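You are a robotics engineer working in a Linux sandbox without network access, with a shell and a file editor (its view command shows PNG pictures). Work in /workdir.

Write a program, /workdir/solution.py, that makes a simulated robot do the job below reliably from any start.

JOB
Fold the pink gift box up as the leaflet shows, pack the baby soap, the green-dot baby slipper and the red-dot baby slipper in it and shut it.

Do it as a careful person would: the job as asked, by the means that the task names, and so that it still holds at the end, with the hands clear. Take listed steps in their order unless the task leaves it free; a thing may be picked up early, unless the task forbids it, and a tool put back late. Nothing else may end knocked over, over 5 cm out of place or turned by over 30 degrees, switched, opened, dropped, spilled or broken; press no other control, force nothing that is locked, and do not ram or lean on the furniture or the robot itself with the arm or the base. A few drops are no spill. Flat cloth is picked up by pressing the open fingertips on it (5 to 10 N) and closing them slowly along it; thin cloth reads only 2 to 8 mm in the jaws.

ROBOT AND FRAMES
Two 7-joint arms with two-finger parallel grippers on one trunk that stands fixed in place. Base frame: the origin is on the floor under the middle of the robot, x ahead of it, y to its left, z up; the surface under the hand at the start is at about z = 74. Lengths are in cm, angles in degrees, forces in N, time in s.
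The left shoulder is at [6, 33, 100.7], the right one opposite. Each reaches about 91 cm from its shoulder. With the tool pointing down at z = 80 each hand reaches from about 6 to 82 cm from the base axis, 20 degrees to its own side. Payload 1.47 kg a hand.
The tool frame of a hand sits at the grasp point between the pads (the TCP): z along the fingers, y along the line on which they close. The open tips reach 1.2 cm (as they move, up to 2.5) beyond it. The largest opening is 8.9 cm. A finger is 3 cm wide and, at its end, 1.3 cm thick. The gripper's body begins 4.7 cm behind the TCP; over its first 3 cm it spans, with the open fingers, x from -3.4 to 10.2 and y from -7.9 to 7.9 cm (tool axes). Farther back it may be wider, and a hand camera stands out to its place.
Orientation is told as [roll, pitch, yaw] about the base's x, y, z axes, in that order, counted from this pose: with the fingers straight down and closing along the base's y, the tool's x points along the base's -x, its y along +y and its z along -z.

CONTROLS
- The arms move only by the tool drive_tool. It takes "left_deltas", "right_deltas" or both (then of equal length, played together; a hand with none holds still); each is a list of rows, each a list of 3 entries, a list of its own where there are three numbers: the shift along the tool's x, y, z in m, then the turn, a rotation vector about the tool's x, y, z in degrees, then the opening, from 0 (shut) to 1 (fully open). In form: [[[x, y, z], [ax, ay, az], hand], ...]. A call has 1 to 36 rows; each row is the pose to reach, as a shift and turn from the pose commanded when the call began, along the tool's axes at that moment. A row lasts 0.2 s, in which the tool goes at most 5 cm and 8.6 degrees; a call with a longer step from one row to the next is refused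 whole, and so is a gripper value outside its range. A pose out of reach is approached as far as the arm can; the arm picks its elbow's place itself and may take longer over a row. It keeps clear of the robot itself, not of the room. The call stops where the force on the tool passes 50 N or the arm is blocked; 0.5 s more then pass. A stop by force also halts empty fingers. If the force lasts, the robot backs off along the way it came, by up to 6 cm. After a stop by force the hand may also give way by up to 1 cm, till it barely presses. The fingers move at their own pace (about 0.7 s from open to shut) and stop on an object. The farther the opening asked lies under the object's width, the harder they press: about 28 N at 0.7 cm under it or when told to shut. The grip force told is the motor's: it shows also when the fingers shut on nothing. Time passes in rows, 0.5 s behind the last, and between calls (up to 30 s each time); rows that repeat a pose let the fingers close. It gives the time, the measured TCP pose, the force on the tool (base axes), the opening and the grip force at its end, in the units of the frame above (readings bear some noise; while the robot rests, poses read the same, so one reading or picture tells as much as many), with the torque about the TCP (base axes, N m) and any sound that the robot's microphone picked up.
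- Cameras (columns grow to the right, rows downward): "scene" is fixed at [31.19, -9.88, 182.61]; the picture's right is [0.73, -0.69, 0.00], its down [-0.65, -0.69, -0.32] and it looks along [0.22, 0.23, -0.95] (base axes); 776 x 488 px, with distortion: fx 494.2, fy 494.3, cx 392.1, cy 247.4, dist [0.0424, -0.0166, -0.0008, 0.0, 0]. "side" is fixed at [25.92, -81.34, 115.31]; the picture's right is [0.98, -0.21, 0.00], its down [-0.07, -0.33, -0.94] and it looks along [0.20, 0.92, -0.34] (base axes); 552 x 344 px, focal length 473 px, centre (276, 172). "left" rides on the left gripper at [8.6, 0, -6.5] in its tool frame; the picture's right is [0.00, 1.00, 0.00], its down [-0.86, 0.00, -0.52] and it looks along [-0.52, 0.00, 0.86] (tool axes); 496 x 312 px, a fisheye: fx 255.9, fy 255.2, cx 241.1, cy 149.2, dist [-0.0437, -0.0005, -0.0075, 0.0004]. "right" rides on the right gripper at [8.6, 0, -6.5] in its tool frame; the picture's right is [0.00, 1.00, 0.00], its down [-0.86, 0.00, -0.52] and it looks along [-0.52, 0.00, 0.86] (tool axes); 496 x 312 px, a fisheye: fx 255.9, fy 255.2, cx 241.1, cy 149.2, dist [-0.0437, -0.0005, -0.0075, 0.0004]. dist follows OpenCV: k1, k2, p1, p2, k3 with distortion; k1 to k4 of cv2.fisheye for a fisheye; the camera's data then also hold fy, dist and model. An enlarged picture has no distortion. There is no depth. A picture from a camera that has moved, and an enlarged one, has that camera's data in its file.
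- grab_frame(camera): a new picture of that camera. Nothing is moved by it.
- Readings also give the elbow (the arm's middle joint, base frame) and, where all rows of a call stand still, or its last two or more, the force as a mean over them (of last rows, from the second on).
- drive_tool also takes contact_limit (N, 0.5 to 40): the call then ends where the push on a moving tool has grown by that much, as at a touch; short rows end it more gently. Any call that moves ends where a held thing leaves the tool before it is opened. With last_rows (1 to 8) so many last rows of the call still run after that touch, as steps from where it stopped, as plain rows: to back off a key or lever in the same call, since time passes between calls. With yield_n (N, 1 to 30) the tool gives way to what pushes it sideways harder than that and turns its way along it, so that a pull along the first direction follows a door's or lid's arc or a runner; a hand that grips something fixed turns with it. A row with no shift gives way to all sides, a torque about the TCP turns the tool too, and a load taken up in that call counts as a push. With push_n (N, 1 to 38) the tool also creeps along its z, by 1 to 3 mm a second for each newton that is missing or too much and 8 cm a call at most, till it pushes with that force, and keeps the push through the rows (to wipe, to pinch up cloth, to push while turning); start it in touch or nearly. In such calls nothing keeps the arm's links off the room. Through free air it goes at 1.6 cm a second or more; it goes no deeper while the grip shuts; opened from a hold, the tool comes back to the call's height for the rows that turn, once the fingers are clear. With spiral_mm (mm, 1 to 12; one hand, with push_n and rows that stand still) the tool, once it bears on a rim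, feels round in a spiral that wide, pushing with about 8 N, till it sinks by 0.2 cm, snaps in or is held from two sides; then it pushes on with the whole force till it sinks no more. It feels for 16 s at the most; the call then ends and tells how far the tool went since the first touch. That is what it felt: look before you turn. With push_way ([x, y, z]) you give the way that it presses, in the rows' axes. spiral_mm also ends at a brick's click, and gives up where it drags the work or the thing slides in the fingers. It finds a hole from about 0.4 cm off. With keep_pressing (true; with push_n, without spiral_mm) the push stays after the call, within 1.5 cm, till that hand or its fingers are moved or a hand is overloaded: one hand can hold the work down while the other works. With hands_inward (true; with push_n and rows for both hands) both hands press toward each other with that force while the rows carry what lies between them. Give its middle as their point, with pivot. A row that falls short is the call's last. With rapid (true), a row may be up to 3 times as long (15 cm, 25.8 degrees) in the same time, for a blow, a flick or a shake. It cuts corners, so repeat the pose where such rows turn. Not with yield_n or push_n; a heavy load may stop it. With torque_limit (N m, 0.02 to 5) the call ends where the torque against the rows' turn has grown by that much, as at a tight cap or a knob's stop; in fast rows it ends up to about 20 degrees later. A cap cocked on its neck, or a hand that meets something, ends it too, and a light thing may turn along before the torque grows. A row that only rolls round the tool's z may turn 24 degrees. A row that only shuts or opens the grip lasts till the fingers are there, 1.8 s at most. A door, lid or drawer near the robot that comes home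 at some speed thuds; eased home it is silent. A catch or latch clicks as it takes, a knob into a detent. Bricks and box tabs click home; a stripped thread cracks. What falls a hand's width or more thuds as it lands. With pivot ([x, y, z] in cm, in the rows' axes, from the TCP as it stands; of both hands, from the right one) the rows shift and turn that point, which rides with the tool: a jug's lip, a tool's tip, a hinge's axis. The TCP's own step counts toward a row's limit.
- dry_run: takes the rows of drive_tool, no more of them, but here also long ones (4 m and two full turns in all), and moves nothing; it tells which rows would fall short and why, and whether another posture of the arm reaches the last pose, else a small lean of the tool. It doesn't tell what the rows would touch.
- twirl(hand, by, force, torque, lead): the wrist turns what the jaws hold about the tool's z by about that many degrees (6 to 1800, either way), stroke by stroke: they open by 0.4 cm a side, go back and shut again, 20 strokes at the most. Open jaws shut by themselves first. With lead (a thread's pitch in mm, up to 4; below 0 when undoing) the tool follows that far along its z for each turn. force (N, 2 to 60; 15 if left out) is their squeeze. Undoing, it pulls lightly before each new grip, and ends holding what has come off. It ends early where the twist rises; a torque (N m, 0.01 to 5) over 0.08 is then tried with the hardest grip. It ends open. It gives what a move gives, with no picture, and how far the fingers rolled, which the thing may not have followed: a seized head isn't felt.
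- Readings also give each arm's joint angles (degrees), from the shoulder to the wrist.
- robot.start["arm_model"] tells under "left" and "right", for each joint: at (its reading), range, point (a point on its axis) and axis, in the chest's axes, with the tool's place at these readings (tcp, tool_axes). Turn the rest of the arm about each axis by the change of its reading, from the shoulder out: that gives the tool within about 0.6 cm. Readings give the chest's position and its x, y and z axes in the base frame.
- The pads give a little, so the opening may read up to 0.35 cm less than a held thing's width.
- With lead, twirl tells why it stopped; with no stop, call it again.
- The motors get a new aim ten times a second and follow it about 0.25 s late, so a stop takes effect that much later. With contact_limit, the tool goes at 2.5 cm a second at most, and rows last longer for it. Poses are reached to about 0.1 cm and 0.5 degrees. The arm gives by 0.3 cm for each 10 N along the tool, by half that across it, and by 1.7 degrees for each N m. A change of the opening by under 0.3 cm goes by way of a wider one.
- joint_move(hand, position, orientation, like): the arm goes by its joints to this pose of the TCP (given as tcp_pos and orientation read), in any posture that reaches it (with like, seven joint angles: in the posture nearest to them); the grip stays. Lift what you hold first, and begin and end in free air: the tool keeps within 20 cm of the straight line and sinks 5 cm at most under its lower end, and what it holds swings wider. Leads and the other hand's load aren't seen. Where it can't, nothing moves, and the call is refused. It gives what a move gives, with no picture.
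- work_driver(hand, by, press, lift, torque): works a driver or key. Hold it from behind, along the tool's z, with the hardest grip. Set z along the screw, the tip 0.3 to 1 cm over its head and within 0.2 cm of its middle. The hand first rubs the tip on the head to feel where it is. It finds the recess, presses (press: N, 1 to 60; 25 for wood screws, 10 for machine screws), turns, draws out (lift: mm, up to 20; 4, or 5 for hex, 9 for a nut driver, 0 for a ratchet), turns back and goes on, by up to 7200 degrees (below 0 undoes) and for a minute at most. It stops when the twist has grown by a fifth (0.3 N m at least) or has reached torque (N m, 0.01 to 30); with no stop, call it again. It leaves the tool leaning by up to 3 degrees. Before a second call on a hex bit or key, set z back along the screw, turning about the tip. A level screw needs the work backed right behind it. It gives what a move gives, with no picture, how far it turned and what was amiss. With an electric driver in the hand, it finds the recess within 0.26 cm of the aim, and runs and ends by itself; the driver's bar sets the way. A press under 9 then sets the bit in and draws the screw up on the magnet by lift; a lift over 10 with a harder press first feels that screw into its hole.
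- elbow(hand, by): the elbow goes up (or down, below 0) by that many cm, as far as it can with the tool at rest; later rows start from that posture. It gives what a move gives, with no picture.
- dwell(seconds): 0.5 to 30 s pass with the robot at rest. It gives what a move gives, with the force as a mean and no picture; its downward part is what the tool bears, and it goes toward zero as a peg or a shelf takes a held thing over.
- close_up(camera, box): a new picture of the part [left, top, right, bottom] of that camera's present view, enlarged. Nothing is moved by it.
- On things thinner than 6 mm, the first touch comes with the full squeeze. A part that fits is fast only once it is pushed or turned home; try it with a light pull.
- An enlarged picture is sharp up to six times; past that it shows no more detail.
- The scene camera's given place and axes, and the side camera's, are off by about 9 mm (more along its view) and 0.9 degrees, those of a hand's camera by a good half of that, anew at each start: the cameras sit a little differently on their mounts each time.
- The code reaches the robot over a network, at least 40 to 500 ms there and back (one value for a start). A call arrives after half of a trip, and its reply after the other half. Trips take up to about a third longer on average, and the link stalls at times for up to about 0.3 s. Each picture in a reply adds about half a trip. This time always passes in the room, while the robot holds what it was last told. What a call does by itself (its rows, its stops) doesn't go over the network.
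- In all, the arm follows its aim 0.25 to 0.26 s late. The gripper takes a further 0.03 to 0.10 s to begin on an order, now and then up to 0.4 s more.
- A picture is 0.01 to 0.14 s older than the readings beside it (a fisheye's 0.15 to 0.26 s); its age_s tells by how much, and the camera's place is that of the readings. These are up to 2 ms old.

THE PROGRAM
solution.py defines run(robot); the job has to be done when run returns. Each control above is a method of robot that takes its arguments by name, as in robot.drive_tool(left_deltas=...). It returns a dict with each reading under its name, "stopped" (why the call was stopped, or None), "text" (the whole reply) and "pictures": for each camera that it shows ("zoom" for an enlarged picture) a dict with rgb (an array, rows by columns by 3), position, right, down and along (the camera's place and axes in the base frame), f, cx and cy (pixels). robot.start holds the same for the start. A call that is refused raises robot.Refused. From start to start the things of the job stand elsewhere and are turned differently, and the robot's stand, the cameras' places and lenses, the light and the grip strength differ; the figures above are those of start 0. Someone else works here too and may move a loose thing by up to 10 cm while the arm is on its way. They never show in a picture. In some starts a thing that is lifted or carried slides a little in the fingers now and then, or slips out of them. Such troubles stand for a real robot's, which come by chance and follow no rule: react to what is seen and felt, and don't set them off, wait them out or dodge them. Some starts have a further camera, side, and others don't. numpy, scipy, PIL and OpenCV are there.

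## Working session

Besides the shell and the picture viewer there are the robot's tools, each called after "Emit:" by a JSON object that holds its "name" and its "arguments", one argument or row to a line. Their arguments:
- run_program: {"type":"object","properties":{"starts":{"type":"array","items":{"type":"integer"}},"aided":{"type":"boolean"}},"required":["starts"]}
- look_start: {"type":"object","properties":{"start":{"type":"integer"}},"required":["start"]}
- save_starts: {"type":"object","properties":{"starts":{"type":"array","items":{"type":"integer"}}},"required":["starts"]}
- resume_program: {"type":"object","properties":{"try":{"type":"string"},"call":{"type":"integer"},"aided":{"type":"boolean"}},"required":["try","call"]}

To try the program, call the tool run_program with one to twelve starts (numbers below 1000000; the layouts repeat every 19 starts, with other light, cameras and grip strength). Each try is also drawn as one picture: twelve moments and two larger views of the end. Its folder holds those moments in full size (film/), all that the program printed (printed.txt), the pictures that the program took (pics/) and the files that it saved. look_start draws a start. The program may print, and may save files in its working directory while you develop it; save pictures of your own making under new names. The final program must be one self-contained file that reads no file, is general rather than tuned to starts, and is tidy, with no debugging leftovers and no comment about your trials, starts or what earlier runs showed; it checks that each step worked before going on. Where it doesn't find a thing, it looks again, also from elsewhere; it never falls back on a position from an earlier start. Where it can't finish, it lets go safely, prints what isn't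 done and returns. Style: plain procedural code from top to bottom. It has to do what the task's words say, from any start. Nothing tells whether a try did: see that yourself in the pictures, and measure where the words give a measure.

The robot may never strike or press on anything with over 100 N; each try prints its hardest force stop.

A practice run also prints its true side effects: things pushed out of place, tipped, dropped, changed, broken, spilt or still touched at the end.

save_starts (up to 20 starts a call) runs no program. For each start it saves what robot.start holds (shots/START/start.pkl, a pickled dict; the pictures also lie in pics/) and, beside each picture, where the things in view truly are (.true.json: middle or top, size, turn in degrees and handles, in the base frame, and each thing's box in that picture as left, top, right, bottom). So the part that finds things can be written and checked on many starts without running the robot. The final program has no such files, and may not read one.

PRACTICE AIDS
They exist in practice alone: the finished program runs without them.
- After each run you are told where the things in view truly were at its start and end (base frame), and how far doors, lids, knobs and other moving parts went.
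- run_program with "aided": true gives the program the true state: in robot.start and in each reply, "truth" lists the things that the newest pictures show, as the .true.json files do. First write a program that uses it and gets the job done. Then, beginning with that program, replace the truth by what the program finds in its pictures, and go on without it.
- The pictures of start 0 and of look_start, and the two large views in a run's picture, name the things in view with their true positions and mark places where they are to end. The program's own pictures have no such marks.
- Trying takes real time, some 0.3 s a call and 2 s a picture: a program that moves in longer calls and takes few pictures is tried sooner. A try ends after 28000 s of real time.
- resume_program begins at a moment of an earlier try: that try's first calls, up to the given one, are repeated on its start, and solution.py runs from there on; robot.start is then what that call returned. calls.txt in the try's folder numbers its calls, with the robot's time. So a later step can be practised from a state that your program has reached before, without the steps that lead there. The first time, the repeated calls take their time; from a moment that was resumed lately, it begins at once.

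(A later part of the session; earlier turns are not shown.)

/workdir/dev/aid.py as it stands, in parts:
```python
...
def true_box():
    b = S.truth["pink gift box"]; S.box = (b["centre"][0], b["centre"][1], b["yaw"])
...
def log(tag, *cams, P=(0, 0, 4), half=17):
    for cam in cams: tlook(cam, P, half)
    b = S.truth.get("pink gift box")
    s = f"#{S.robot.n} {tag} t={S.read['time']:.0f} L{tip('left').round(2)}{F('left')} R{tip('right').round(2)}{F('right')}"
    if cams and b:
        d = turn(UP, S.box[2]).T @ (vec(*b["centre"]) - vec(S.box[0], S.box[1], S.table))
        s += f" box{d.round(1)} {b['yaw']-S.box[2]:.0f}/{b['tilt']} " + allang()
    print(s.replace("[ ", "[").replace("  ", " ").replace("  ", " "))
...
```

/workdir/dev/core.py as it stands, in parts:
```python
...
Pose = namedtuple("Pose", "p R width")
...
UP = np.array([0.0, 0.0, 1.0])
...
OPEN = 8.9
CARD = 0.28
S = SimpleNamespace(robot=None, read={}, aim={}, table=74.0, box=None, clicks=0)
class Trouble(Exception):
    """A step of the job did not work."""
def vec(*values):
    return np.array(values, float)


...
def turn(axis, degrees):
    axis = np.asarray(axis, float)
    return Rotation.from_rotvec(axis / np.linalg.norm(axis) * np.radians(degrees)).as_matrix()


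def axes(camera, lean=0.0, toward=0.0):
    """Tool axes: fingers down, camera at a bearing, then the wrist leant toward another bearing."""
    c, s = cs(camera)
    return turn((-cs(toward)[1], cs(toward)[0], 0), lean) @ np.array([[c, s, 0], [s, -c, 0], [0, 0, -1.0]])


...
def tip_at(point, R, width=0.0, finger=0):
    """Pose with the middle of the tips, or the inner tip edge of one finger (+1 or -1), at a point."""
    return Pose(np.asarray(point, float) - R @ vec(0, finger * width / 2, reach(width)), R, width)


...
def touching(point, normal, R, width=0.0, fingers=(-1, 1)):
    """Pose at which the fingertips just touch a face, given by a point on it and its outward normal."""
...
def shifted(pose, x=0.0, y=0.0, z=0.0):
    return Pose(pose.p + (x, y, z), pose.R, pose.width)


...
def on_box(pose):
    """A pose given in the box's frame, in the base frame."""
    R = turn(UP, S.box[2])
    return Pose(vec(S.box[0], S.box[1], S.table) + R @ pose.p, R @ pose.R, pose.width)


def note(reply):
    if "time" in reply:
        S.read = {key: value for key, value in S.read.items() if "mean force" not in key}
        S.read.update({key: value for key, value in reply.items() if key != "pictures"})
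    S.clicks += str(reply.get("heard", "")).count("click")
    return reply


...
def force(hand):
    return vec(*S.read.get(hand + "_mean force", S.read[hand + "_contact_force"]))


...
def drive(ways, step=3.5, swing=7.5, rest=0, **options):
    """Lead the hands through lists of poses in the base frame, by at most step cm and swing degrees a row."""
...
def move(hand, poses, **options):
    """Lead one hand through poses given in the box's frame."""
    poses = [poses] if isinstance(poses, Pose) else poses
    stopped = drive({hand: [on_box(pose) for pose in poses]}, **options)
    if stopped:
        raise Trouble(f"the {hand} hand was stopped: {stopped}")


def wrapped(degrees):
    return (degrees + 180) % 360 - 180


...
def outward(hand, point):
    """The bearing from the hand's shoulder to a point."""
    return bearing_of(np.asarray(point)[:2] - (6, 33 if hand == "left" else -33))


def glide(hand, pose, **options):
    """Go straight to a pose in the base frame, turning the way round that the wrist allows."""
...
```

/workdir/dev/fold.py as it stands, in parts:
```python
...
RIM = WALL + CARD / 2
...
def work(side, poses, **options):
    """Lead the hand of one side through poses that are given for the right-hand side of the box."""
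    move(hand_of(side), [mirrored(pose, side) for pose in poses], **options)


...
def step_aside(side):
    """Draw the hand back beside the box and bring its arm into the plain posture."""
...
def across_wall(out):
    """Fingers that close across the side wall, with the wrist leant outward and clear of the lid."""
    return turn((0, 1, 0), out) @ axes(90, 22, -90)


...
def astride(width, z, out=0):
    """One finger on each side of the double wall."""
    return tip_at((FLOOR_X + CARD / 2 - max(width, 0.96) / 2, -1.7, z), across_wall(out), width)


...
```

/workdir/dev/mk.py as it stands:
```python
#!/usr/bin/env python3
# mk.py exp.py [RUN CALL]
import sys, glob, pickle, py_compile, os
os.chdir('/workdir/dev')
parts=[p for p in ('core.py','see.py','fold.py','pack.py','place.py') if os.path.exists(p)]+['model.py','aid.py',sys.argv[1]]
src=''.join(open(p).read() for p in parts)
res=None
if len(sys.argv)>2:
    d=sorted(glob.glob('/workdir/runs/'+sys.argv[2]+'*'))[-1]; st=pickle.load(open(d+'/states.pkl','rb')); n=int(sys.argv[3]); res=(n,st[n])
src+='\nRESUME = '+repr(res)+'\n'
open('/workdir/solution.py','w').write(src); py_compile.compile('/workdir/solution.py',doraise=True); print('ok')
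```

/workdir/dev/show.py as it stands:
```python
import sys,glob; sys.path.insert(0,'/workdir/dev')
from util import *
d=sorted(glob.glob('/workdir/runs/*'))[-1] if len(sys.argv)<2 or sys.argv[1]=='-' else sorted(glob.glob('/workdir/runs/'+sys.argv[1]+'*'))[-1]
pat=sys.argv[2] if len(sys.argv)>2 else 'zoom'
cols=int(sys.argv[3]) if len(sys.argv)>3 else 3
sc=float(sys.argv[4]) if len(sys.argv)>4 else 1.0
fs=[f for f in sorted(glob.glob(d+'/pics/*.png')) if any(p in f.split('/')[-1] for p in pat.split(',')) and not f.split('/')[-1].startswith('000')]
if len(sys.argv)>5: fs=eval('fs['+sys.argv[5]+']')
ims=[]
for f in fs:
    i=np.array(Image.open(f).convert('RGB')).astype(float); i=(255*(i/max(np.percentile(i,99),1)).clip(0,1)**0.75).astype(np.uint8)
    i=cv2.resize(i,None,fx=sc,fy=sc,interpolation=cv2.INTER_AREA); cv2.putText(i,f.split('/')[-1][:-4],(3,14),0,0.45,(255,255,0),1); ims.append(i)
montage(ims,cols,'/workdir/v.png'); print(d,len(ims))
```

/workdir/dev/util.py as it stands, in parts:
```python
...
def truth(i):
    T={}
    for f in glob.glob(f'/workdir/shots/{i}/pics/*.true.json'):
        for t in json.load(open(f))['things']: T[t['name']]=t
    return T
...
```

View /workdir/v.png

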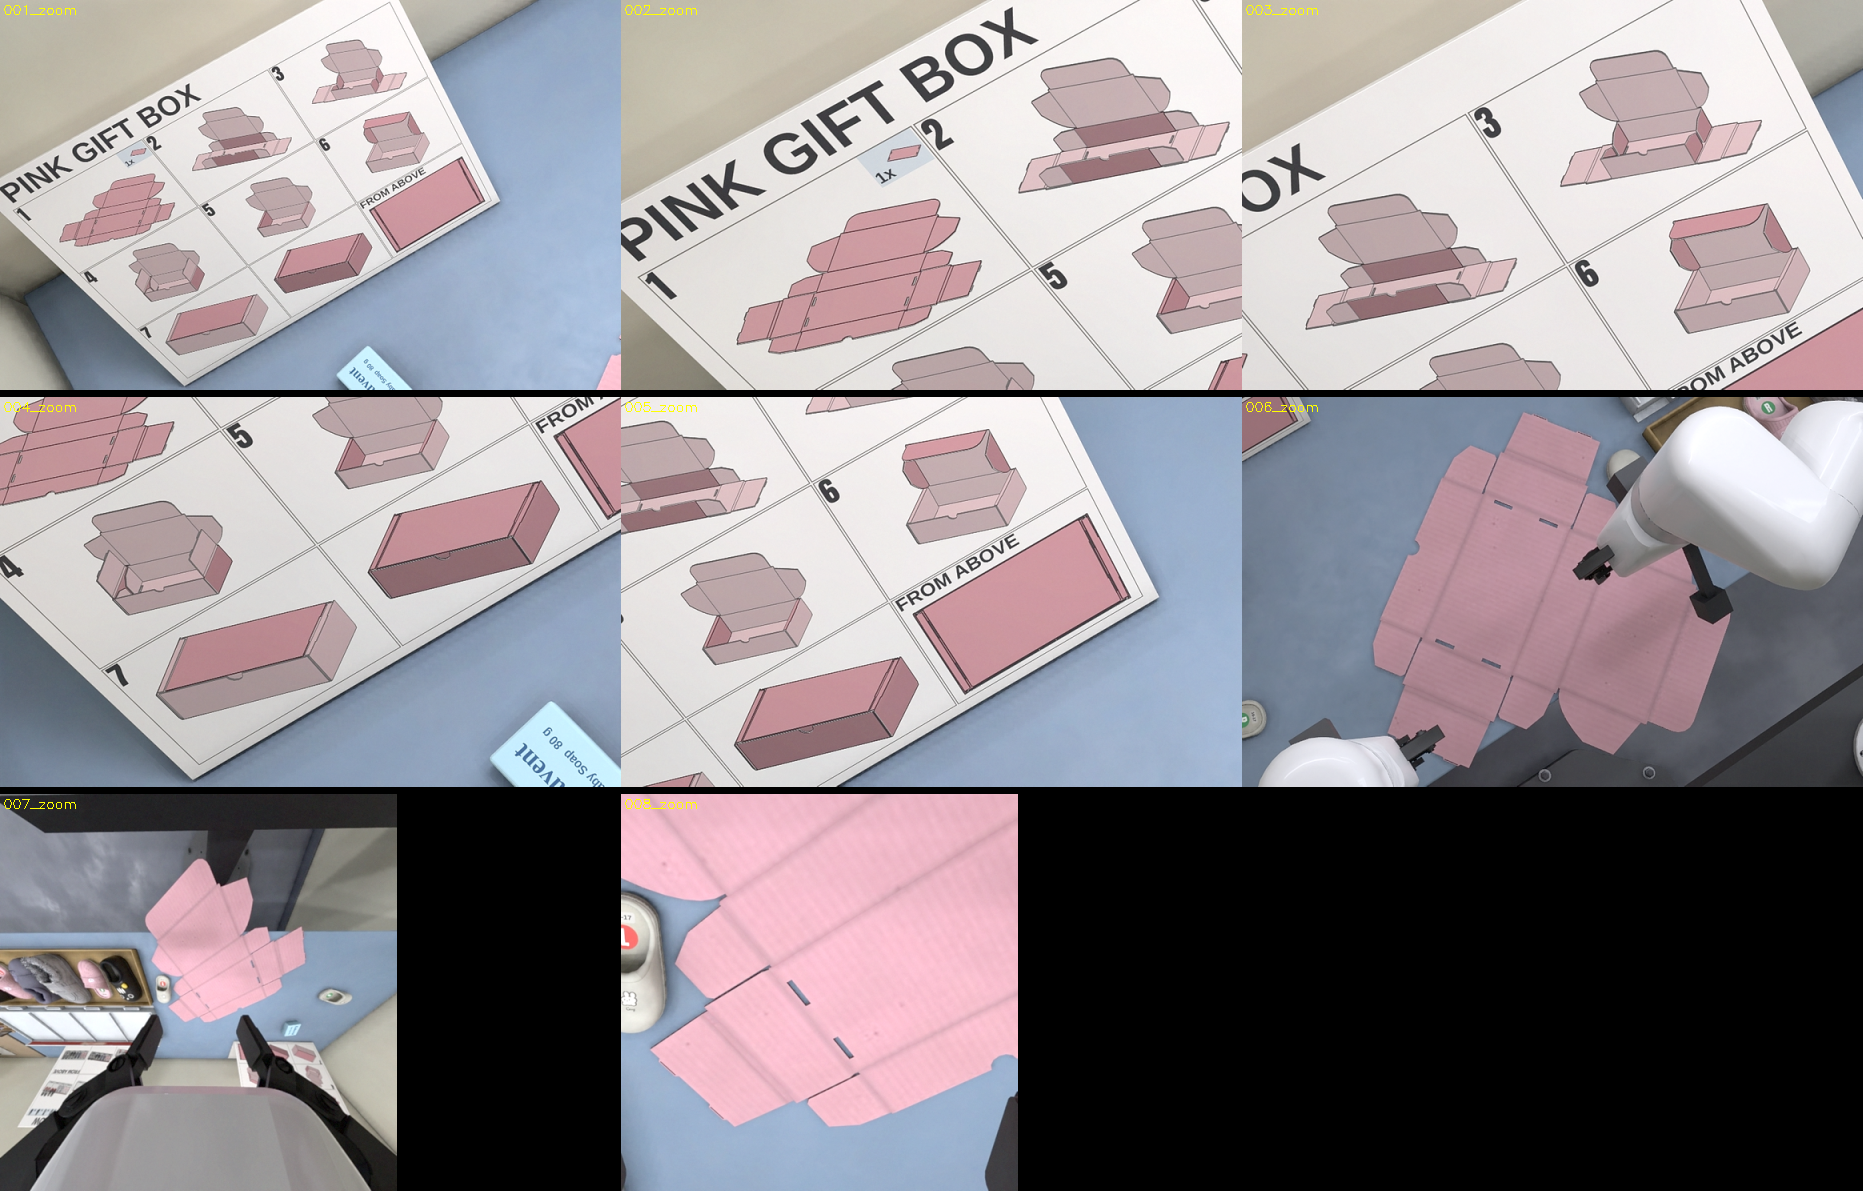

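```bash
cd /workdir/dev; cat > place.py <<'EOF'


def hand_frame(hand):
    """The hand's aim in the box's frame."""
    R = turn(UP, S.box[2]).T
    p, axes_, width = S.aim[hand]
    return Pose(R @ (p - vec(S.box[0], S.box[1], S.table)), R @ axes_, width)


def around(x, y, z, camera, width, opening):
    """Pose with the fingers on both sides of a thing whose underside is at a height."""
    return tip_at((x, y, z + 1.1), axes(camera, 8, camera), width)._replace(width=opening)


def go(hand, poses, **options):
    stopped = drive({hand: poses}, **options)
    if stopped:
        raise Trouble(f"the {hand} hand was stopped: {stopped}")


def pick(hand, x, y, heading, width):
    camera = min((heading, heading + 180), key=lambda b: abs(wrapped(b - outward(hand, (x, y)) - (60 if hand == "right" else -60))))
    glide(hand, around(x, y, S.table + 13, camera, width, OPEN))
    note(S.robot.grab_frame(camera=hand))
    go(hand, [around(x, y, S.table + z, camera, width, 7.8) for z in (5, 0)], step=2)
    go(hand, [around(x, y, S.table, camera, width, opening) for opening in (6, 5, 4, 3)], rest=3)
    print("width", S.read[hand + "_width"], S.read[hand + "_gripper_force"], force(hand))
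    go(hand, [around(x, y, S.table + z, camera, width, 3) for z in (2, 11)], step=2)
    note(S.robot.grab_frame(camera=hand))
    print("width", S.read[hand + "_width"], S.read[hand + "_gripper_force"], force(hand))


def put_in(hand, x, y, drop, width):
    side = 1 if hand == "right" else -1
    glide(hand, on_box(around(22 * side, -7, 11, -90, width, 3)))
    move(hand, [around(x, -4, 9, -90, width, 3), around(x, y - 1, 7.5, -90, width, 3)])
    note(S.robot.grab_frame(camera=hand))
    move(hand, around(x, y, 7.2, -90, width, 3), step=0.5)
    print(drive({hand: [on_box(around(x, y, CARD + drop, -90, width, 3))]}, step=0.5, contact_limit=4))
    log("down", "side", half=12)
    held = S.read[hand + "_width"]
    move(hand, around(x, y, CARD + drop, -90, width, held + 0.9), rest=4)
    move(hand, [around(x, y, z, -90, width, held + 0.9) for z in (3, 7)] + [around(x, -3, 13, -90, width, held + 0.9)], step=1.5)
    note(S.robot.grab_frame(camera=hand))
    step_aside(side)
EOF
cat > e12.py <<'EOF'


def where(name):
    t = S.truth[name]
    d = turn(UP, S.box[2]).T @ (vec(*t["centre"]) - vec(S.box[0], S.box[1], S.table))
    print("  ", name, d.round(2), t["yaw"] - S.box[2], t["tilt"])
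def main():
    log("start", "scene", half=40)
    for name, hand, x, y, drop, width, off in (("baby soap", "left", 0, 0.3, 0.1, 5.0, 0), ("green-dot baby slipper", "left", -5.6, 0.4, 1.3, 5.0, 90), ("red-dot baby slipper", "right", 5.6, 0.4, 1.3, 5.0, 90)):
        true_box()
        t = S.truth[name]
        pick(hand, *t["centre"][:2], t["yaw"] + off, width)
        where(name)
        put_in(hand, x, y, drop, width)
        log("placed", "scene", half=12)
        where(name)
EOF
./mk.py e12.py 057 168
```

```text
ok
```

Emit:
{"name": "resume_program", "arguments": {
  "try": "057_start10",
  "call": 168,
  "aided": true
}}

```text
start 10: the program ran to its end; ended at 556 s after 60 calls; force stops 0; side effects: none; picture: runs/058_start10/film.png
truly, at the start (base frame, cm): pink gift box middle [45.3, 6.1, 74.1], turned -95.0 degrees; baby soap middle [54.7, 40.9, 75.2], turned -145.0 degrees; pink gift box inside top [45.7, 6.1, 74.3], turned -95.0 degrees; green-dot baby slipper middle [39.3, 36.2, 75.6], turned -107.0 degrees; red-dot baby slipper middle [48.8, -22.9, 75.6], turned -85.0 degrees; pink gift box left inner wall middle [47.1, 26.7, 74.1], turned to 0.0 degrees (shut 90.0, open 0.0); pink gift box right outer wall middle [44.1, -7.7, 74.1], turned to 0.0 degrees (shut 90.0, open 0.0); pink gift box right wall top middle [43.7, -11.1, 74.1], turned to 0.0 degrees (shut 90.0, open 0.0); pink gift box left wall top middle [46.8, 23.3, 74.1], turned to 0.0 degrees (shut 90.0, open 0.0); pink gift box right inner wall middle [43.5, -14.4, 74.1], turned to 0.0 degrees (shut 90.0, open 0.0); pink gift box right back ear middle [53.1, -7.9, 74.1], turned to 0.0 degrees (shut 90.0, open 0.0); pink gift box left front ear middle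 [37.4, 20.1, 74.1], turned to -0.0 degrees (shut 90.0, open 0.0); pink gift box left outer wall middle [46.5, 20.0, 74.1], turned to 0.0 degrees (shut 90.0, open 0.0); pink gift box right front ear middle [35.1, -6.2, 74.1], turned to -0.0 degrees (shut 90.0, open 0.0); pink gift box back wall middle [54.5, 5.3, 74.1], turned to -0.0 degrees (shut 90.0, open 0.0); pink gift box right lid wing middle [62.5, -7.4, 74.1], turned to 0.0 degrees (shut 90.0, open 0.0)
truly, at the end (base frame, cm): pink gift box middle [47.9, 7.1, 74.1], turned -90.0 degrees; baby soap middle [48.1, 6.2, 75.5], turned -6.0 degrees; pink gift box inside top [48.3, 7.1, 74.3], turned -90.0 degrees; green-dot baby slipper middle [48.1, 11.1, 76.3], turned 85.0 degrees; red-dot baby slipper middle [48.2, 1.0, 75.9], turned 87.0 degrees; pink gift box left lid wing middle [54.7, 19.0, 86.3], turned to -0.1 degrees (shut 90.0, open 0.0); pink gift box right lid wing middle [54.6, -4.9, 86.3], turned to 0.0 degrees (shut 90.0, open 0.0); pink gift box right inner wall middle [47.8, -6.0, 80.4], turned to 62.1 degrees (shut 90.0, open 0.0); pink gift box right wall top middle [47.8, -8.4, 78.4], turned to 43.9 degrees (shut 90.0, open 0.0); pink gift box left wall top middle [48.0, 18.0, 80.4], turned to 62.2 degrees (shut 90.0, open 0.0); pink gift box right outer wall middle [47.8, -6.1, 76.1], turned to 40.1 degrees (shut 90.0, open 0.0); pink gift box right front ear middle [44.1, -3.8, 77.3], turned to 81.3 degrees (shut 90.0, open 0.0); pink gift box left outer wall middle [48.0, 18.1, 77.2], turned to 86.3 degrees (shut 90.0, open 0.0); pink gift box left front ear middle [44.3, 17.7, 77.3], turned to 89.0 degrees (shut 90.0, open 0.0); pink gift box left inner wall middle [47.9, 15.7, 78.4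], turned to 78.9 degrees (shut 90.0, open 0.0); pink gift box right back ear middle [51.4, -3.8, 77.2], turned to 82.1 degrees (shut 90.0, open 0.0)
truly, parts that move: pink gift box left inner wall turns from 90 (shut) to 0 (open) degrees: 0 at the start, -0.6 to 109.4 on the way, 78.9 at the end; pink gift box right outer wall turns from 90 (shut) to 0 (open) degrees: 0 at the start, 0 to 90.4 on the way, 40.1 at the end; pink gift box right wall top turns from 90 (shut) to 0 (open) degrees: 0 at the start, 0 to 79.2 on the way, 43.9 at the end; pink gift box left wall top turns from 90 (shut) to 0 (open) degrees: 0 at the start, -0.8 to 89.2 on the way, 62.2 at the end; pink gift box right inner wall turns from 90 (shut) to 0 (open) degrees: 0 at the start, 0 to 110.8 on the way, 62.1 at the end; pink gift box right back ear turns from 90 (shut) to 0 (open) degrees: 0 at the start, -24.1 to 140.4 on the way, 82.1 at the end; pink gift box left front ear turns from 90 (shut) to 0 (open) degrees: -0 at the start, -15.5 to 144.5 on the way, 89 at the end; pink gift box left outer wall turns from 90 (shut) to 0 (open) degrees: 0 at the start, -1.9 to 90.4 on the way, 86.3 at the end
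#170 start t=428 L[-21.99 -2. 17. ][-0.4 -0.5 -0.5] R[21.98 -2.01 17.03][-0.2 0.1 0.4] box[-0. -0.4 0.1] 0/0 back=89 front=86 Lbear=90 Lfear=90 Linner=108 Louter=90 Ltop=70 lid=1 Rbear=84 Rfear=81 Rinner=62 Router=40 Rtop=44
width 4.98 26.0 [-0.01 -0.12  0.18]
width 4.98 26.2 [-0.1  0.9 -1.7]
   baby soap [-33.8   6.7  12.2] -55.0 0
None
#183 down t=456 L[-0. 0.27 1.53][-0.5 -0.7 -1. ] R[21.98 -1.61 17.03][-0.4 0.1 -0.9] box[0. 0. 0.1] 0/0 back=88 front=84 Lbear=90 Lfear=90 Linner=108 Louter=90 Ltop=70 lid=1 Rbear=84 Rfear=81 Rinner=62 Router=40 Rtop=44
#190 placed t=473 L[-22.03 -2.02 16.98][0.2 0.1 0.2] R[21.98 -1.61 17.03][0.1 0. 0. ] box[0. 0. 0.1] 0/0 back=88 front=84 Lbear=90 Lfear=90 Linner=108 Louter=90 Ltop=70 lid=1 Rbear=84 Rfear=81 Rinner=62 Router=40 Rtop=44
   baby soap [0.  0.5 1.5] 90.0 0
width 4.89 27.3 [ 0.    0.04 -0.01]
width 4.89 27.7 [-0.3 -0.6 -0.2]
   green-dot baby slipper [-29.3  -8.4  12.8] -17.0 0
stopped in row 12 (left hand): the force on the tool changed by as much as was asked; the commanded pose now lies on the row's line, as far along as the tool got
#202 down t=499 L[-5.76 0.35 2.9 ][0.2 0.4 0.8] R[22. -1.6 17.03][-0.1 0. -0.5] box[0. 0.2 0.1] -1/0 back=88 front=84 Lbear=90 Lfear=90 Linner=108 Louter=90 Ltop=70 lid=1 Rbear=84 Rfear=81 Rinner=62 Router=40 Rtop=44
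#209 placed t=514 L[-22.02 -2. 16.96][-0.1 0.2 -0.2] R[22. -1.59 17.03][0.2 0. -0.2] box[-0.1 0.2 0.1] -1/0 back=88 front=84 Lbear=90 Lfear=90 Linner=108 Louter=90 Ltop=70 lid=1 Rbear=83 Rfear=81 Rinner=62 Router=41 Rtop=44
   green-dot baby slipper [-5.8  0.6  1.9] 180.0 0
width 4.78 27.0 [0.   0.   0.03]
width 4.78 28.0 [ 0.2 -0.1 -1.5]
   red-dot baby slipper [29.98  1.22 12.6 ] 6.0 0
stopped in row 12 (right hand): the force on the tool changed by as much as was asked; the commanded pose now lies on the row's line, as far along as the tool got
#221 down t=540 L[-21.87 -2.61 16.98][-0. 0.2 -0.1] R[5.62 0.55 2.88][0.5 0.1 1.3] box[-0. 0.1 0.1] 1/0 back=88 front=84 Lbear=90 Lfear=90 Linner=108 Louter=90 Ltop=70 lid=1 Rbear=83 Rfear=81 Rinner=64 Router=41 Rtop=45
#228 placed t=555 L[-21.86 -2.61 16.98][-0. 0.1 -0.1] R[22. -1.98 16.99][-0.1 0. 0.2] box[-0. 0.1 0.1] 1/0 back=87 front=84 Lbear=90 Lfear=89 Linner=79 Louter=86 Ltop=62 lid=1 Rbear=82 Rfear=81 Rinner=62 Router=40 Rtop=44
   red-dot baby slipper [6.09 0.51 1.9 ] 178.0 0
```

```bash
cd /workdir; ls runs/058_start10 runs/058_start10/pics | tr '\n' ' '; echo; sed -n 118,168p runs/058_start10/calls.txt | cut -c1-150; echo; sed -n 118,168p runs/057_start10/calls.txt | cut -c1-60 | paste - - - | head -20
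```

```text
runs/058_start10: calls.txt film film.png pics printed.txt solution.py states.pkl  runs/058_start10/pics: 208_zoom.json 208_zoom.png 209_scene.json 209_scene.png 210_zoom.json 210_zoom.png 212_left.json 212_left.png 216_left.json 216_left.png 219_left.json 219_left.png 223_side.json 223_side.png 224_zoom.json 224_zoom.png 227_left.json 227_left.png 231_zoom.json 231_zoom.png 233_left.json 233_left.png 238_left.json 238_left.png 241_left.json 241_left.png 244_zoom.json 244_zoom.png 248_left.json 248_left.png 252_zoom.json 252_zoom.png 254_right.json 254_right.png 258_right.json 258_right.png 262_right.json 262_right.png 265_zoom.json 265_zoom.png 268_right.json 268_right.png 272_zoom.json 272_zoom.png 
118 326.4 s close_up
119 330.0 s drive_tool
120 333.5 s drive_tool
121 337.8 s drive_tool
122 340.1 s drive_tool
123 340.5 s close_up
124 345.5 s drive_tool
125 346.1 s close_up
126 348.2 s drive_tool
127 350.6 s drive_tool
128 351.9 s drive_tool
129 353.9 s drive_tool
130 355.6 s drive_tool
131 357.1 s drive_tool
132 358.5 s drive_tool
133 360.3 s drive_tool
134 361.8 s drive_tool
135 364.0 s joint_move
136 365.1 s drive_tool
137 365.6 s close_up
138 369.2 s drive_tool
139 372.7 s drive_tool
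140 374.2 s drive_tool
141 377.6 s drive_tool
142 378.7 s drive_tool
143 380.5 s joint_move
144 382.0 s drive_tool
145 385.1 s drive_tool
146 388.6 s drive_tool
147 393.0 s drive_tool
148 395.5 s drive_tool
149 395.9 s close_up
150 401.1 s drive_tool
151 401.3 s close_up
152 403.2 s drive_tool
153 405.5 s drive_tool
154 406.8 s drive_tool
155 408.7 s drive_tool
156 410.4 s drive_tool
157 411.9 s drive_tool
158 413.8 s drive_tool
159 415.3 s drive_tool
160 417.6 s joint_move
161 418.7 s drive_tool
162 419.2 s close_up
163 422.7 s drive_tool
164 424.0 s drive_tool
165 425.7 s joint_move
166 427.2 s drive_tool
167 427.6 s close_up
168 428.2 s close_up

118 335.6 s close_up	119 339.1 s drive_tool	120 342.7 s drive_tool
121 347.0 s drive_tool	122 349.6 s drive_tool	123 349.9 s close_up
124 355.0 s drive_tool	125 355.6 s close_up	126 357.5 s drive_tool
127 359.8 s drive_tool	128 361.2 s drive_tool	129 363.1 s drive_tool
130 364.9 s drive_tool	131 366.4 s drive_tool	132 367.9 s drive_tool
133 369.6 s drive_tool	134 371.1 s drive_tool	135 373.4 s joint_move
136 374.5 s drive_tool	137 374.9 s close_up	138 378.8 s drive_tool
139 382.3 s drive_tool	140 383.8 s drive_tool	141 387.1 s drive_tool
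142 388.5 s drive_tool	143 390.3 s joint_move	144 391.8 s drive_tool
145 394.9 s drive_tool	146 398.4 s drive_tool	147 402.8 s drive_tool
148 405.3 s drive_tool	149 405.7 s close_up	150 411.1 s drive_tool
151 411.4 s close_up	152 413.5 s drive_tool	153 415.8 s drive_tool
154 417.1 s drive_tool	155 419.0 s drive_tool	156 420.7 s drive_tool
157 422.3 s drive_tool	158 424.0 s drive_tool	159 425.5 s drive_tool
160 427.8 s joint_move	161 428.9 s drive_tool	162 429.4 s close_up
163 432.9 s drive_tool	164 434.2 s drive_tool	165 436.1 s joint_move
166 437.6 s drive_tool	167 438.0 s close_up	168 438.6 s close_up
```

View /workdir/runs/058_start10/film.png

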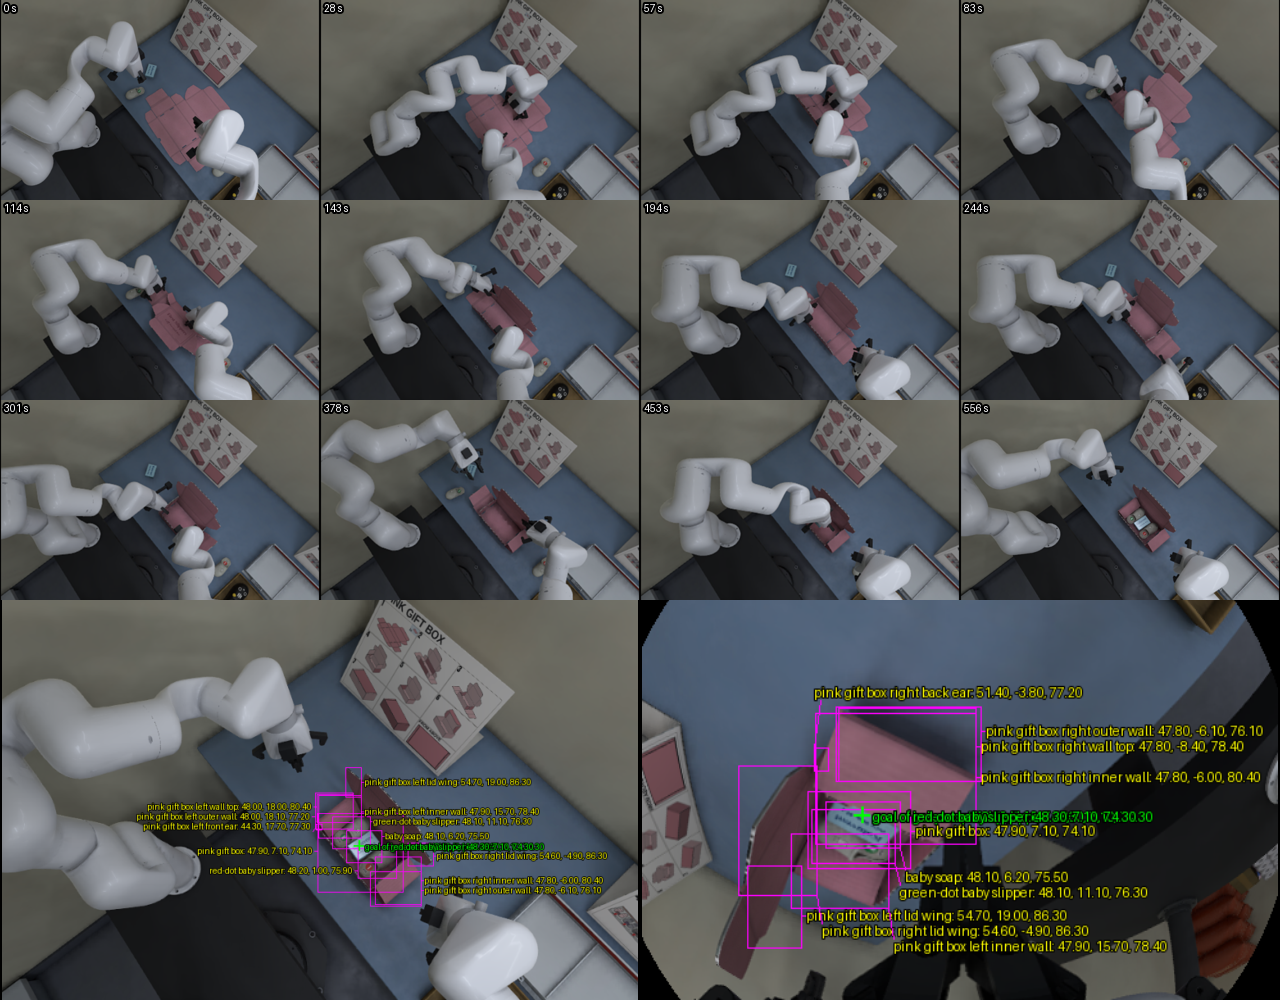

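```bash
cd /workdir/dev; cat > e13.py <<'EOF'


def main():
    side = 1; hand = "right"; P = (10, 0, 4)
    log("pinch", "side", "scene", P=P, half=8); print(S.read[hand + "_width"])
    top = touching((10.25, -3.0, RIM + 0.27), UP, across_wall(0))
    work(side, [astride(0, 1.6)._replace(width=3.5)], rest=2)
    log("open", "side", P=P, half=8)
    work(side, [astride(0, 8.5)._replace(width=3.5), shifted(top, z=1.6)], step=2, rest=2)
    log("above", "side", P=P, half=8)
    for z in (0.2, -0.2, -0.5, -0.8, -1.1):
        work(side, [shifted(top, z=z)], step=0.4, rest=2)
        log(f"z{z}", "side", P=P, half=8)
    work(side, [shifted(top, z=2), shifted(top, x=5, z=8)])
    log("left", "side", "scene", P=P, half=8)
EOF
./mk.py e13.py 057 125
```

```text
ok
```

Emit:
{"name": "resume_program", "arguments": {
  "try": "057_start10",
  "call": 125,
  "aided": true
}}

```text
start 10: the program ran to its end; ended at 369 s after 21 calls; force stops 0; side effects: gift lid is still touched; gift left dust is still touched; picture: runs/059_start10/film.png
truly, at the start (base frame, cm): pink gift box middle [45.3, 6.1, 74.1], turned -95.0 degrees; baby soap middle [54.7, 40.9, 75.2], turned -145.0 degrees; pink gift box inside top [45.7, 6.1, 74.3], turned -95.0 degrees; green-dot baby slipper middle [39.3, 36.2, 75.6], turned -107.0 degrees; red-dot baby slipper middle [48.8, -22.9, 75.6], turned -85.0 degrees; pink gift box left inner wall middle [47.1, 26.7, 74.1], turned to 0.0 degrees (shut 90.0, open 0.0); pink gift box right outer wall middle [44.1, -7.7, 74.1], turned to 0.0 degrees (shut 90.0, open 0.0); pink gift box right wall top middle [43.7, -11.1, 74.1], turned to 0.0 degrees (shut 90.0, open 0.0); pink gift box left wall top middle [46.8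, 23.3, 74.1], turned to 0.0 degrees (shut 90.0, open 0.0); pink gift box right inner wall middle [43.5, -14.4, 74.1], turned to 0.0 degrees (shut 90.0, open 0.0); pink gift box right back ear middle [53.1, -7.9, 74.1], turned to 0.0 degrees (shut 90.0, open 0.0); pink gift box left front ear middle [37.4, 20.1, 74.1], turned to -0.0 degrees (shut 90.0, open 0.0); pink gift box left outer wall middle [46.5, 20.0, 74.1], turned to 0.0 degrees (shut 90.0, open 0.0); pink gift box right front ear middle [35.1, -6.2, 74.1], turned to -0.0 degrees (shut 90.0, open 0.0); pink gift box back wall middle [54.5, 5.3, 74.1], turned to -0.0 degrees (shut 90.0, open 0.0); pink gift box right lid wing middle [62.5, -7.4, 74.1], turned to 0.0 degrees (shut 90.0, open 0.0)
truly, at the end (base frame, cm): pink gift box middle [47.8, 6.9, 74.2], turned -90.0 degrees; baby soap middle [54.7, 40.9, 75.2], turned -145.0 degrees; pink gift box inside top [48.2, 6.8, 74.3], turned -90.0 degrees; green-dot baby slipper middle [39.3, 36.2, 75.6], turned -107.0 degrees; red-dot baby slipper middle [48.8, -22.9, 75.6], turned -85.0 degrees; pink gift box left lid wing middle [54.1, 18.8, 86.4], turned to -0.1 degrees (shut 90.0, open 0.0); pink gift box lid middle [54.1, 6.8, 86.2], turned to 2.0 degrees (shut 90.0, open 0.0); pink gift box right lid wing middle [54.0, -5.1, 86.4], turned to 1.1 degrees (shut 90.0, open 0.0); pink gift box tuck flap middle [54.0, 6.8, 94.9], turned to -0.0 degrees (shut 90.0, open 0.0); pink gift box right inner wall middle [47.7, -5.0, 80.6], turned to 64.5 degrees (shut 90.0, open 0.0); pink gift box right wall top middle [47.7, -7.8, 79.2], turned to 44.0 degrees (shut 90.0, open 0.0); pink gift box left back ear middle [51.3, 17.6, 77.2], turned to 85.0 degrees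 (shut 90.0, open 0.0); pink gift box left inner wall middle [47.8, 24.3, 81.4], turned to 1.3 degrees (shut 90.0, open 0.0); pink gift box left wall top middle [47.8, 22.1, 78.9], turned to 1.3 degrees (shut 90.0, open 0.0); pink gift box right front ear middle [44.0, -4.0, 77.3], turned to 82.6 degrees (shut 90.0, open 0.0); pink gift box right outer wall middle [47.7, -5.9, 76.5], turned to 50.8 degrees (shut 90.0, open 0.0)
truly, parts that move: pink gift box left inner wall turns from 90 (shut) to 0 (open) degrees: 0 at the start, -0.6 to 9.6 on the way, 1.3 at the end; pink gift box right outer wall turns from 90 (shut) to 0 (open) degrees: 0 at the start, 0 to 90.4 on the way, 50.8 at the end; pink gift box right wall top turns from 90 (shut) to 0 (open) degrees: 0 at the start, 0 to 79.2 on the way, 44 at the end; pink gift box left wall top turns from 90 (shut) to 0 (open) degrees: 0 at the start, -0.8 to 10.2 on the way, 1.3 at the end; pink gift box right inner wall turns from 90 (shut) to 0 (open) degrees: 0 at the start, 0 to 110.8 on the way, 64.5 at the end; pink gift box right back ear turns from 90 (shut) to 0 (open) degrees: 0 at the start, -24.1 to 140.4 on the way, 86.2 at the end; pink gift box left front ear turns from 90 (shut) to 0 (open) degrees: -0 at the start, -15.5 to 144.5 on the way, 83.1 at the end; pink gift box left outer wall turns from 90 (shut) to 0 (open) degrees: 0 at the start, -1.9 to 90.4 on the way, 47.1 at the end
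#129 pinch t=346 L[-7.71 6.12 14.05][-1.4 -0.2 5.6] R[10.52 -1.76 1.56][0.3 0.4 -1.3] box[-0. -0.2 0.5] 0/3 back=89 front=84 Lbear=86 Lfear=84 Linner=1 Louter=47 Ltop=1 lid=2 Rbear=90 Rfear=90 Rinner=111 Rwing=1 Router=90 Rtop=69
0.92
#131 open t=351 L[-7.66 6.08 14.06][-0.5 -0.1 6.3] R[10.5 -1.81 1.63][-0.9 0.5 -0.2] box[0.1 -0.2 0.3] 0/1 back=89 front=84 Lbear=86 Lfear=84 Linner=1 Louter=47 Ltop=1 lid=1 Rbear=90 Rfear=89 Rinner=100 Rwing=1 Router=89 Rtop=66
#133 above t=354 L[-7.57 6.1 14.06][0.4 -0. 6. ] R[10.27 -1.83 8.52][-0.2 0.1 -0. ] box[0.2 -0.2 0.2] 0/0 back=89 front=84 Lbear=85 Lfear=84 Linner=1 Louter=47 Ltop=1 lid=2 Rbear=86 Rfear=82 Rinner=64 Rwing=1 Router=51 Rtop=44
#135 z0.2 t=356 L[-7.57 6.1 14.06][0.5 -0. 5.5] R[10.12 -1.69 7.18][-0.3 -0.9 3.4] box[0.2 -0.2 0.1] 0/0 back=89 front=84 Lbear=85 Lfear=84 Linner=1 Louter=47 Ltop=1 lid=2 Rbear=86 Rfear=84 Rinner=70 Rwing=1 Router=52 Rtop=47
#137 z-0.2 t=359 L[-7.57 6.1 14.06][0.4 0.3 5.9] R[9.89 -1.68 7.09][-0.7 -2.2 6.1] box[0.2 -0.2 0.1] 0/0 back=89 front=84 Lbear=85 Lfear=84 Linner=1 Louter=47 Ltop=1 lid=2 Rbear=86 Rfear=89 Rinner=70 Rwing=1 Router=54 Rtop=47
#139 z-0.5 t=361 L[-7.57 6.09 14.06][0.8 0.3 5.8] R[9.82 -1.65 7.03][-0.7 -3.3 8.8] box[0.2 -0.2 0.1] 0/0 back=89 front=84 Lbear=85 Lfear=84 Linner=1 Louter=47 Ltop=1 lid=2 Rbear=86 Rfear=90 Rinner=71 Rwing=1 Router=54 Rtop=47
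#141 z-0.8 t=363 L[-7.58 6.09 14.06][0.5 0.3 5.8] R[9.73 -1.65 6.96][-2.1 -4.5 13.1] box[0.2 -0.2 0.1] 0/0 back=89 front=85 Lbear=85 Lfear=84 Linner=1 Louter=47 Ltop=1 lid=2 Rbear=86 Rfear=92 Rinner=73 Rwing=1 Router=55 Rtop=46
#143 z-1.1 t=365 L[-7.58 6.09 14.06][0.5 0.1 5.5] R[9.69 -1.64 6.87][-1.8 -5.5 16.7] box[0.2 -0.2 0.1] 0/0 back=89 front=86 Lbear=85 Lfear=84 Linner=1 Louter=47 Ltop=1 lid=2 Rbear=86 Rfear=93 Rinner=75 Rwing=1 Router=56 Rtop=44
#146 left t=367 L[-7.58 6.11 14.05][-0.1 -0.2 6.1] R[15.09 -1.88 14.78][0.2 0.1 0.7] box[0.1 -0.2 0.2] 0/0 back=89 front=86 Lbear=85 Lfear=84 Linner=1 Louter=47 Ltop=1 lid=2 Rbear=86 Rfear=83 Rinner=64 Rwing=1 Router=51 Rtop=44
```

```bash
cd /workdir; grep -l "click" runs/*/printed.txt; for r in $(ls -d runs/0[2-5]* | sed -n 1,40p); do n=$(grep -c "Rtop=\|Ltop=" $r/printed.txt); c=$(grep -c click $r/printed.txt); echo -n "$(basename $r):$n/$c "; done; echo; grep -n "def roll_side" -A25 dev/fold_old.py | cut -c1-200
```

```text
runs/053_start10/printed.txt
runs/054_start10/printed.txt
runs/057_start10/printed.txt
020_start10:0/0 021_start10:0/0 022_start10:0/0 023_start10:0/0 024_start10:0/0 025_start10:0/0 026_start2:0/0 027_start10:0/0 028_start10:0/0 029_start10:0/0 030_start10:0/0 031_start10:0/0 032_start10:0/0 033_start10:0/0 034_start10:0/0 035_start10:0/0 036_start10:2/0 037_start10:0/0 038_start10:0/0 039_start10:0/0 040_start10:0/0 041_start10:0/0 042_start10:0/0 043_start10:3/0 044_start10:1/0 045_start10:10/0 046_start10:12/0 047_start10:0/0 048_start10:13/0 049_start10:6/0 050_start10:11/0 051_start10:12/0 052_start10:8/0 053_start10:8/1 054_start10:7/1 055_start10:1/0 056_start12:0/0 056_start17:0/0 056_start2:0/0 056_start3:0/0 
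222:def roll_side(side):
223-    hand = hand_of(side)
224-    P = (10 * side, 0, 4)
225-
226-    def go(poses, **options):
227-        move(hand, [mirrored(pose, side) for pose in poses], **options)
228-
229-    go([shifted(on_flap_edge(40, -1.5, 18, 15), x=1, z=6), on_flap_edge(40, -1.0, 18, 15)])
230-    go([on_flap_edge(*stage) for stage in ((46, 0.4, 18, 18), (55, 0.6, 18, 26, 1), (65, 0.7, 15, 33, 3), (78, 0.7, 10, 33, 5), (92, 0.7, 10, 33, 7.2))], step=0.8)
231-    go([on_inner_wall(*stage) for stage in ((30, 7.2, 10), (65, 7.2, 10), (90, 7.2, 10), (105, 6.6, 10), (120, 5.9, 8), (135, 4.8, 5))], step=0.7)
232-    go([astride(5.2, 3.4, -0.5, 28, 3), astride(5.6, 2.2, -1.5, 23), astride(5.6, 1.3)], step=0.5)
233-    log("low", "side", P=P, half=10)
234-    go([astride(w, np.interp(w, (1, 3), (1.6, 1.3))) for w in np.arange(5.2, 0, -0.4)] + [astride(0, 1.6)], rest=4)
235-    log("pinch", "side", P=P, half=10); print(S.read[hand + "_width"])
236-    top = touching((10.25, -1.5, 6.5), UP, side_axes(0, 20))
237-    go([astride(0, 1.6)._replace(width=3.5)], rest=2)
238-    go([astride(0, 8.5)._replace(width=3.5), shifted(top, z=1.6)], step=2, rest=2)
239-    press(hand, mirrored(top, side), 19)
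240-    log("pressed", "side", P=P, half=10)
241-    go([shifted(top, z=2), shifted(top, x=6, y=-4, z=9)])
242-    log("away", "side", P=P, half=10)
```

```bash
cd /workdir; python3 dev/show.py 059 zoom 4 0.6
```

```text
/workdir/runs/059_start10 12
```

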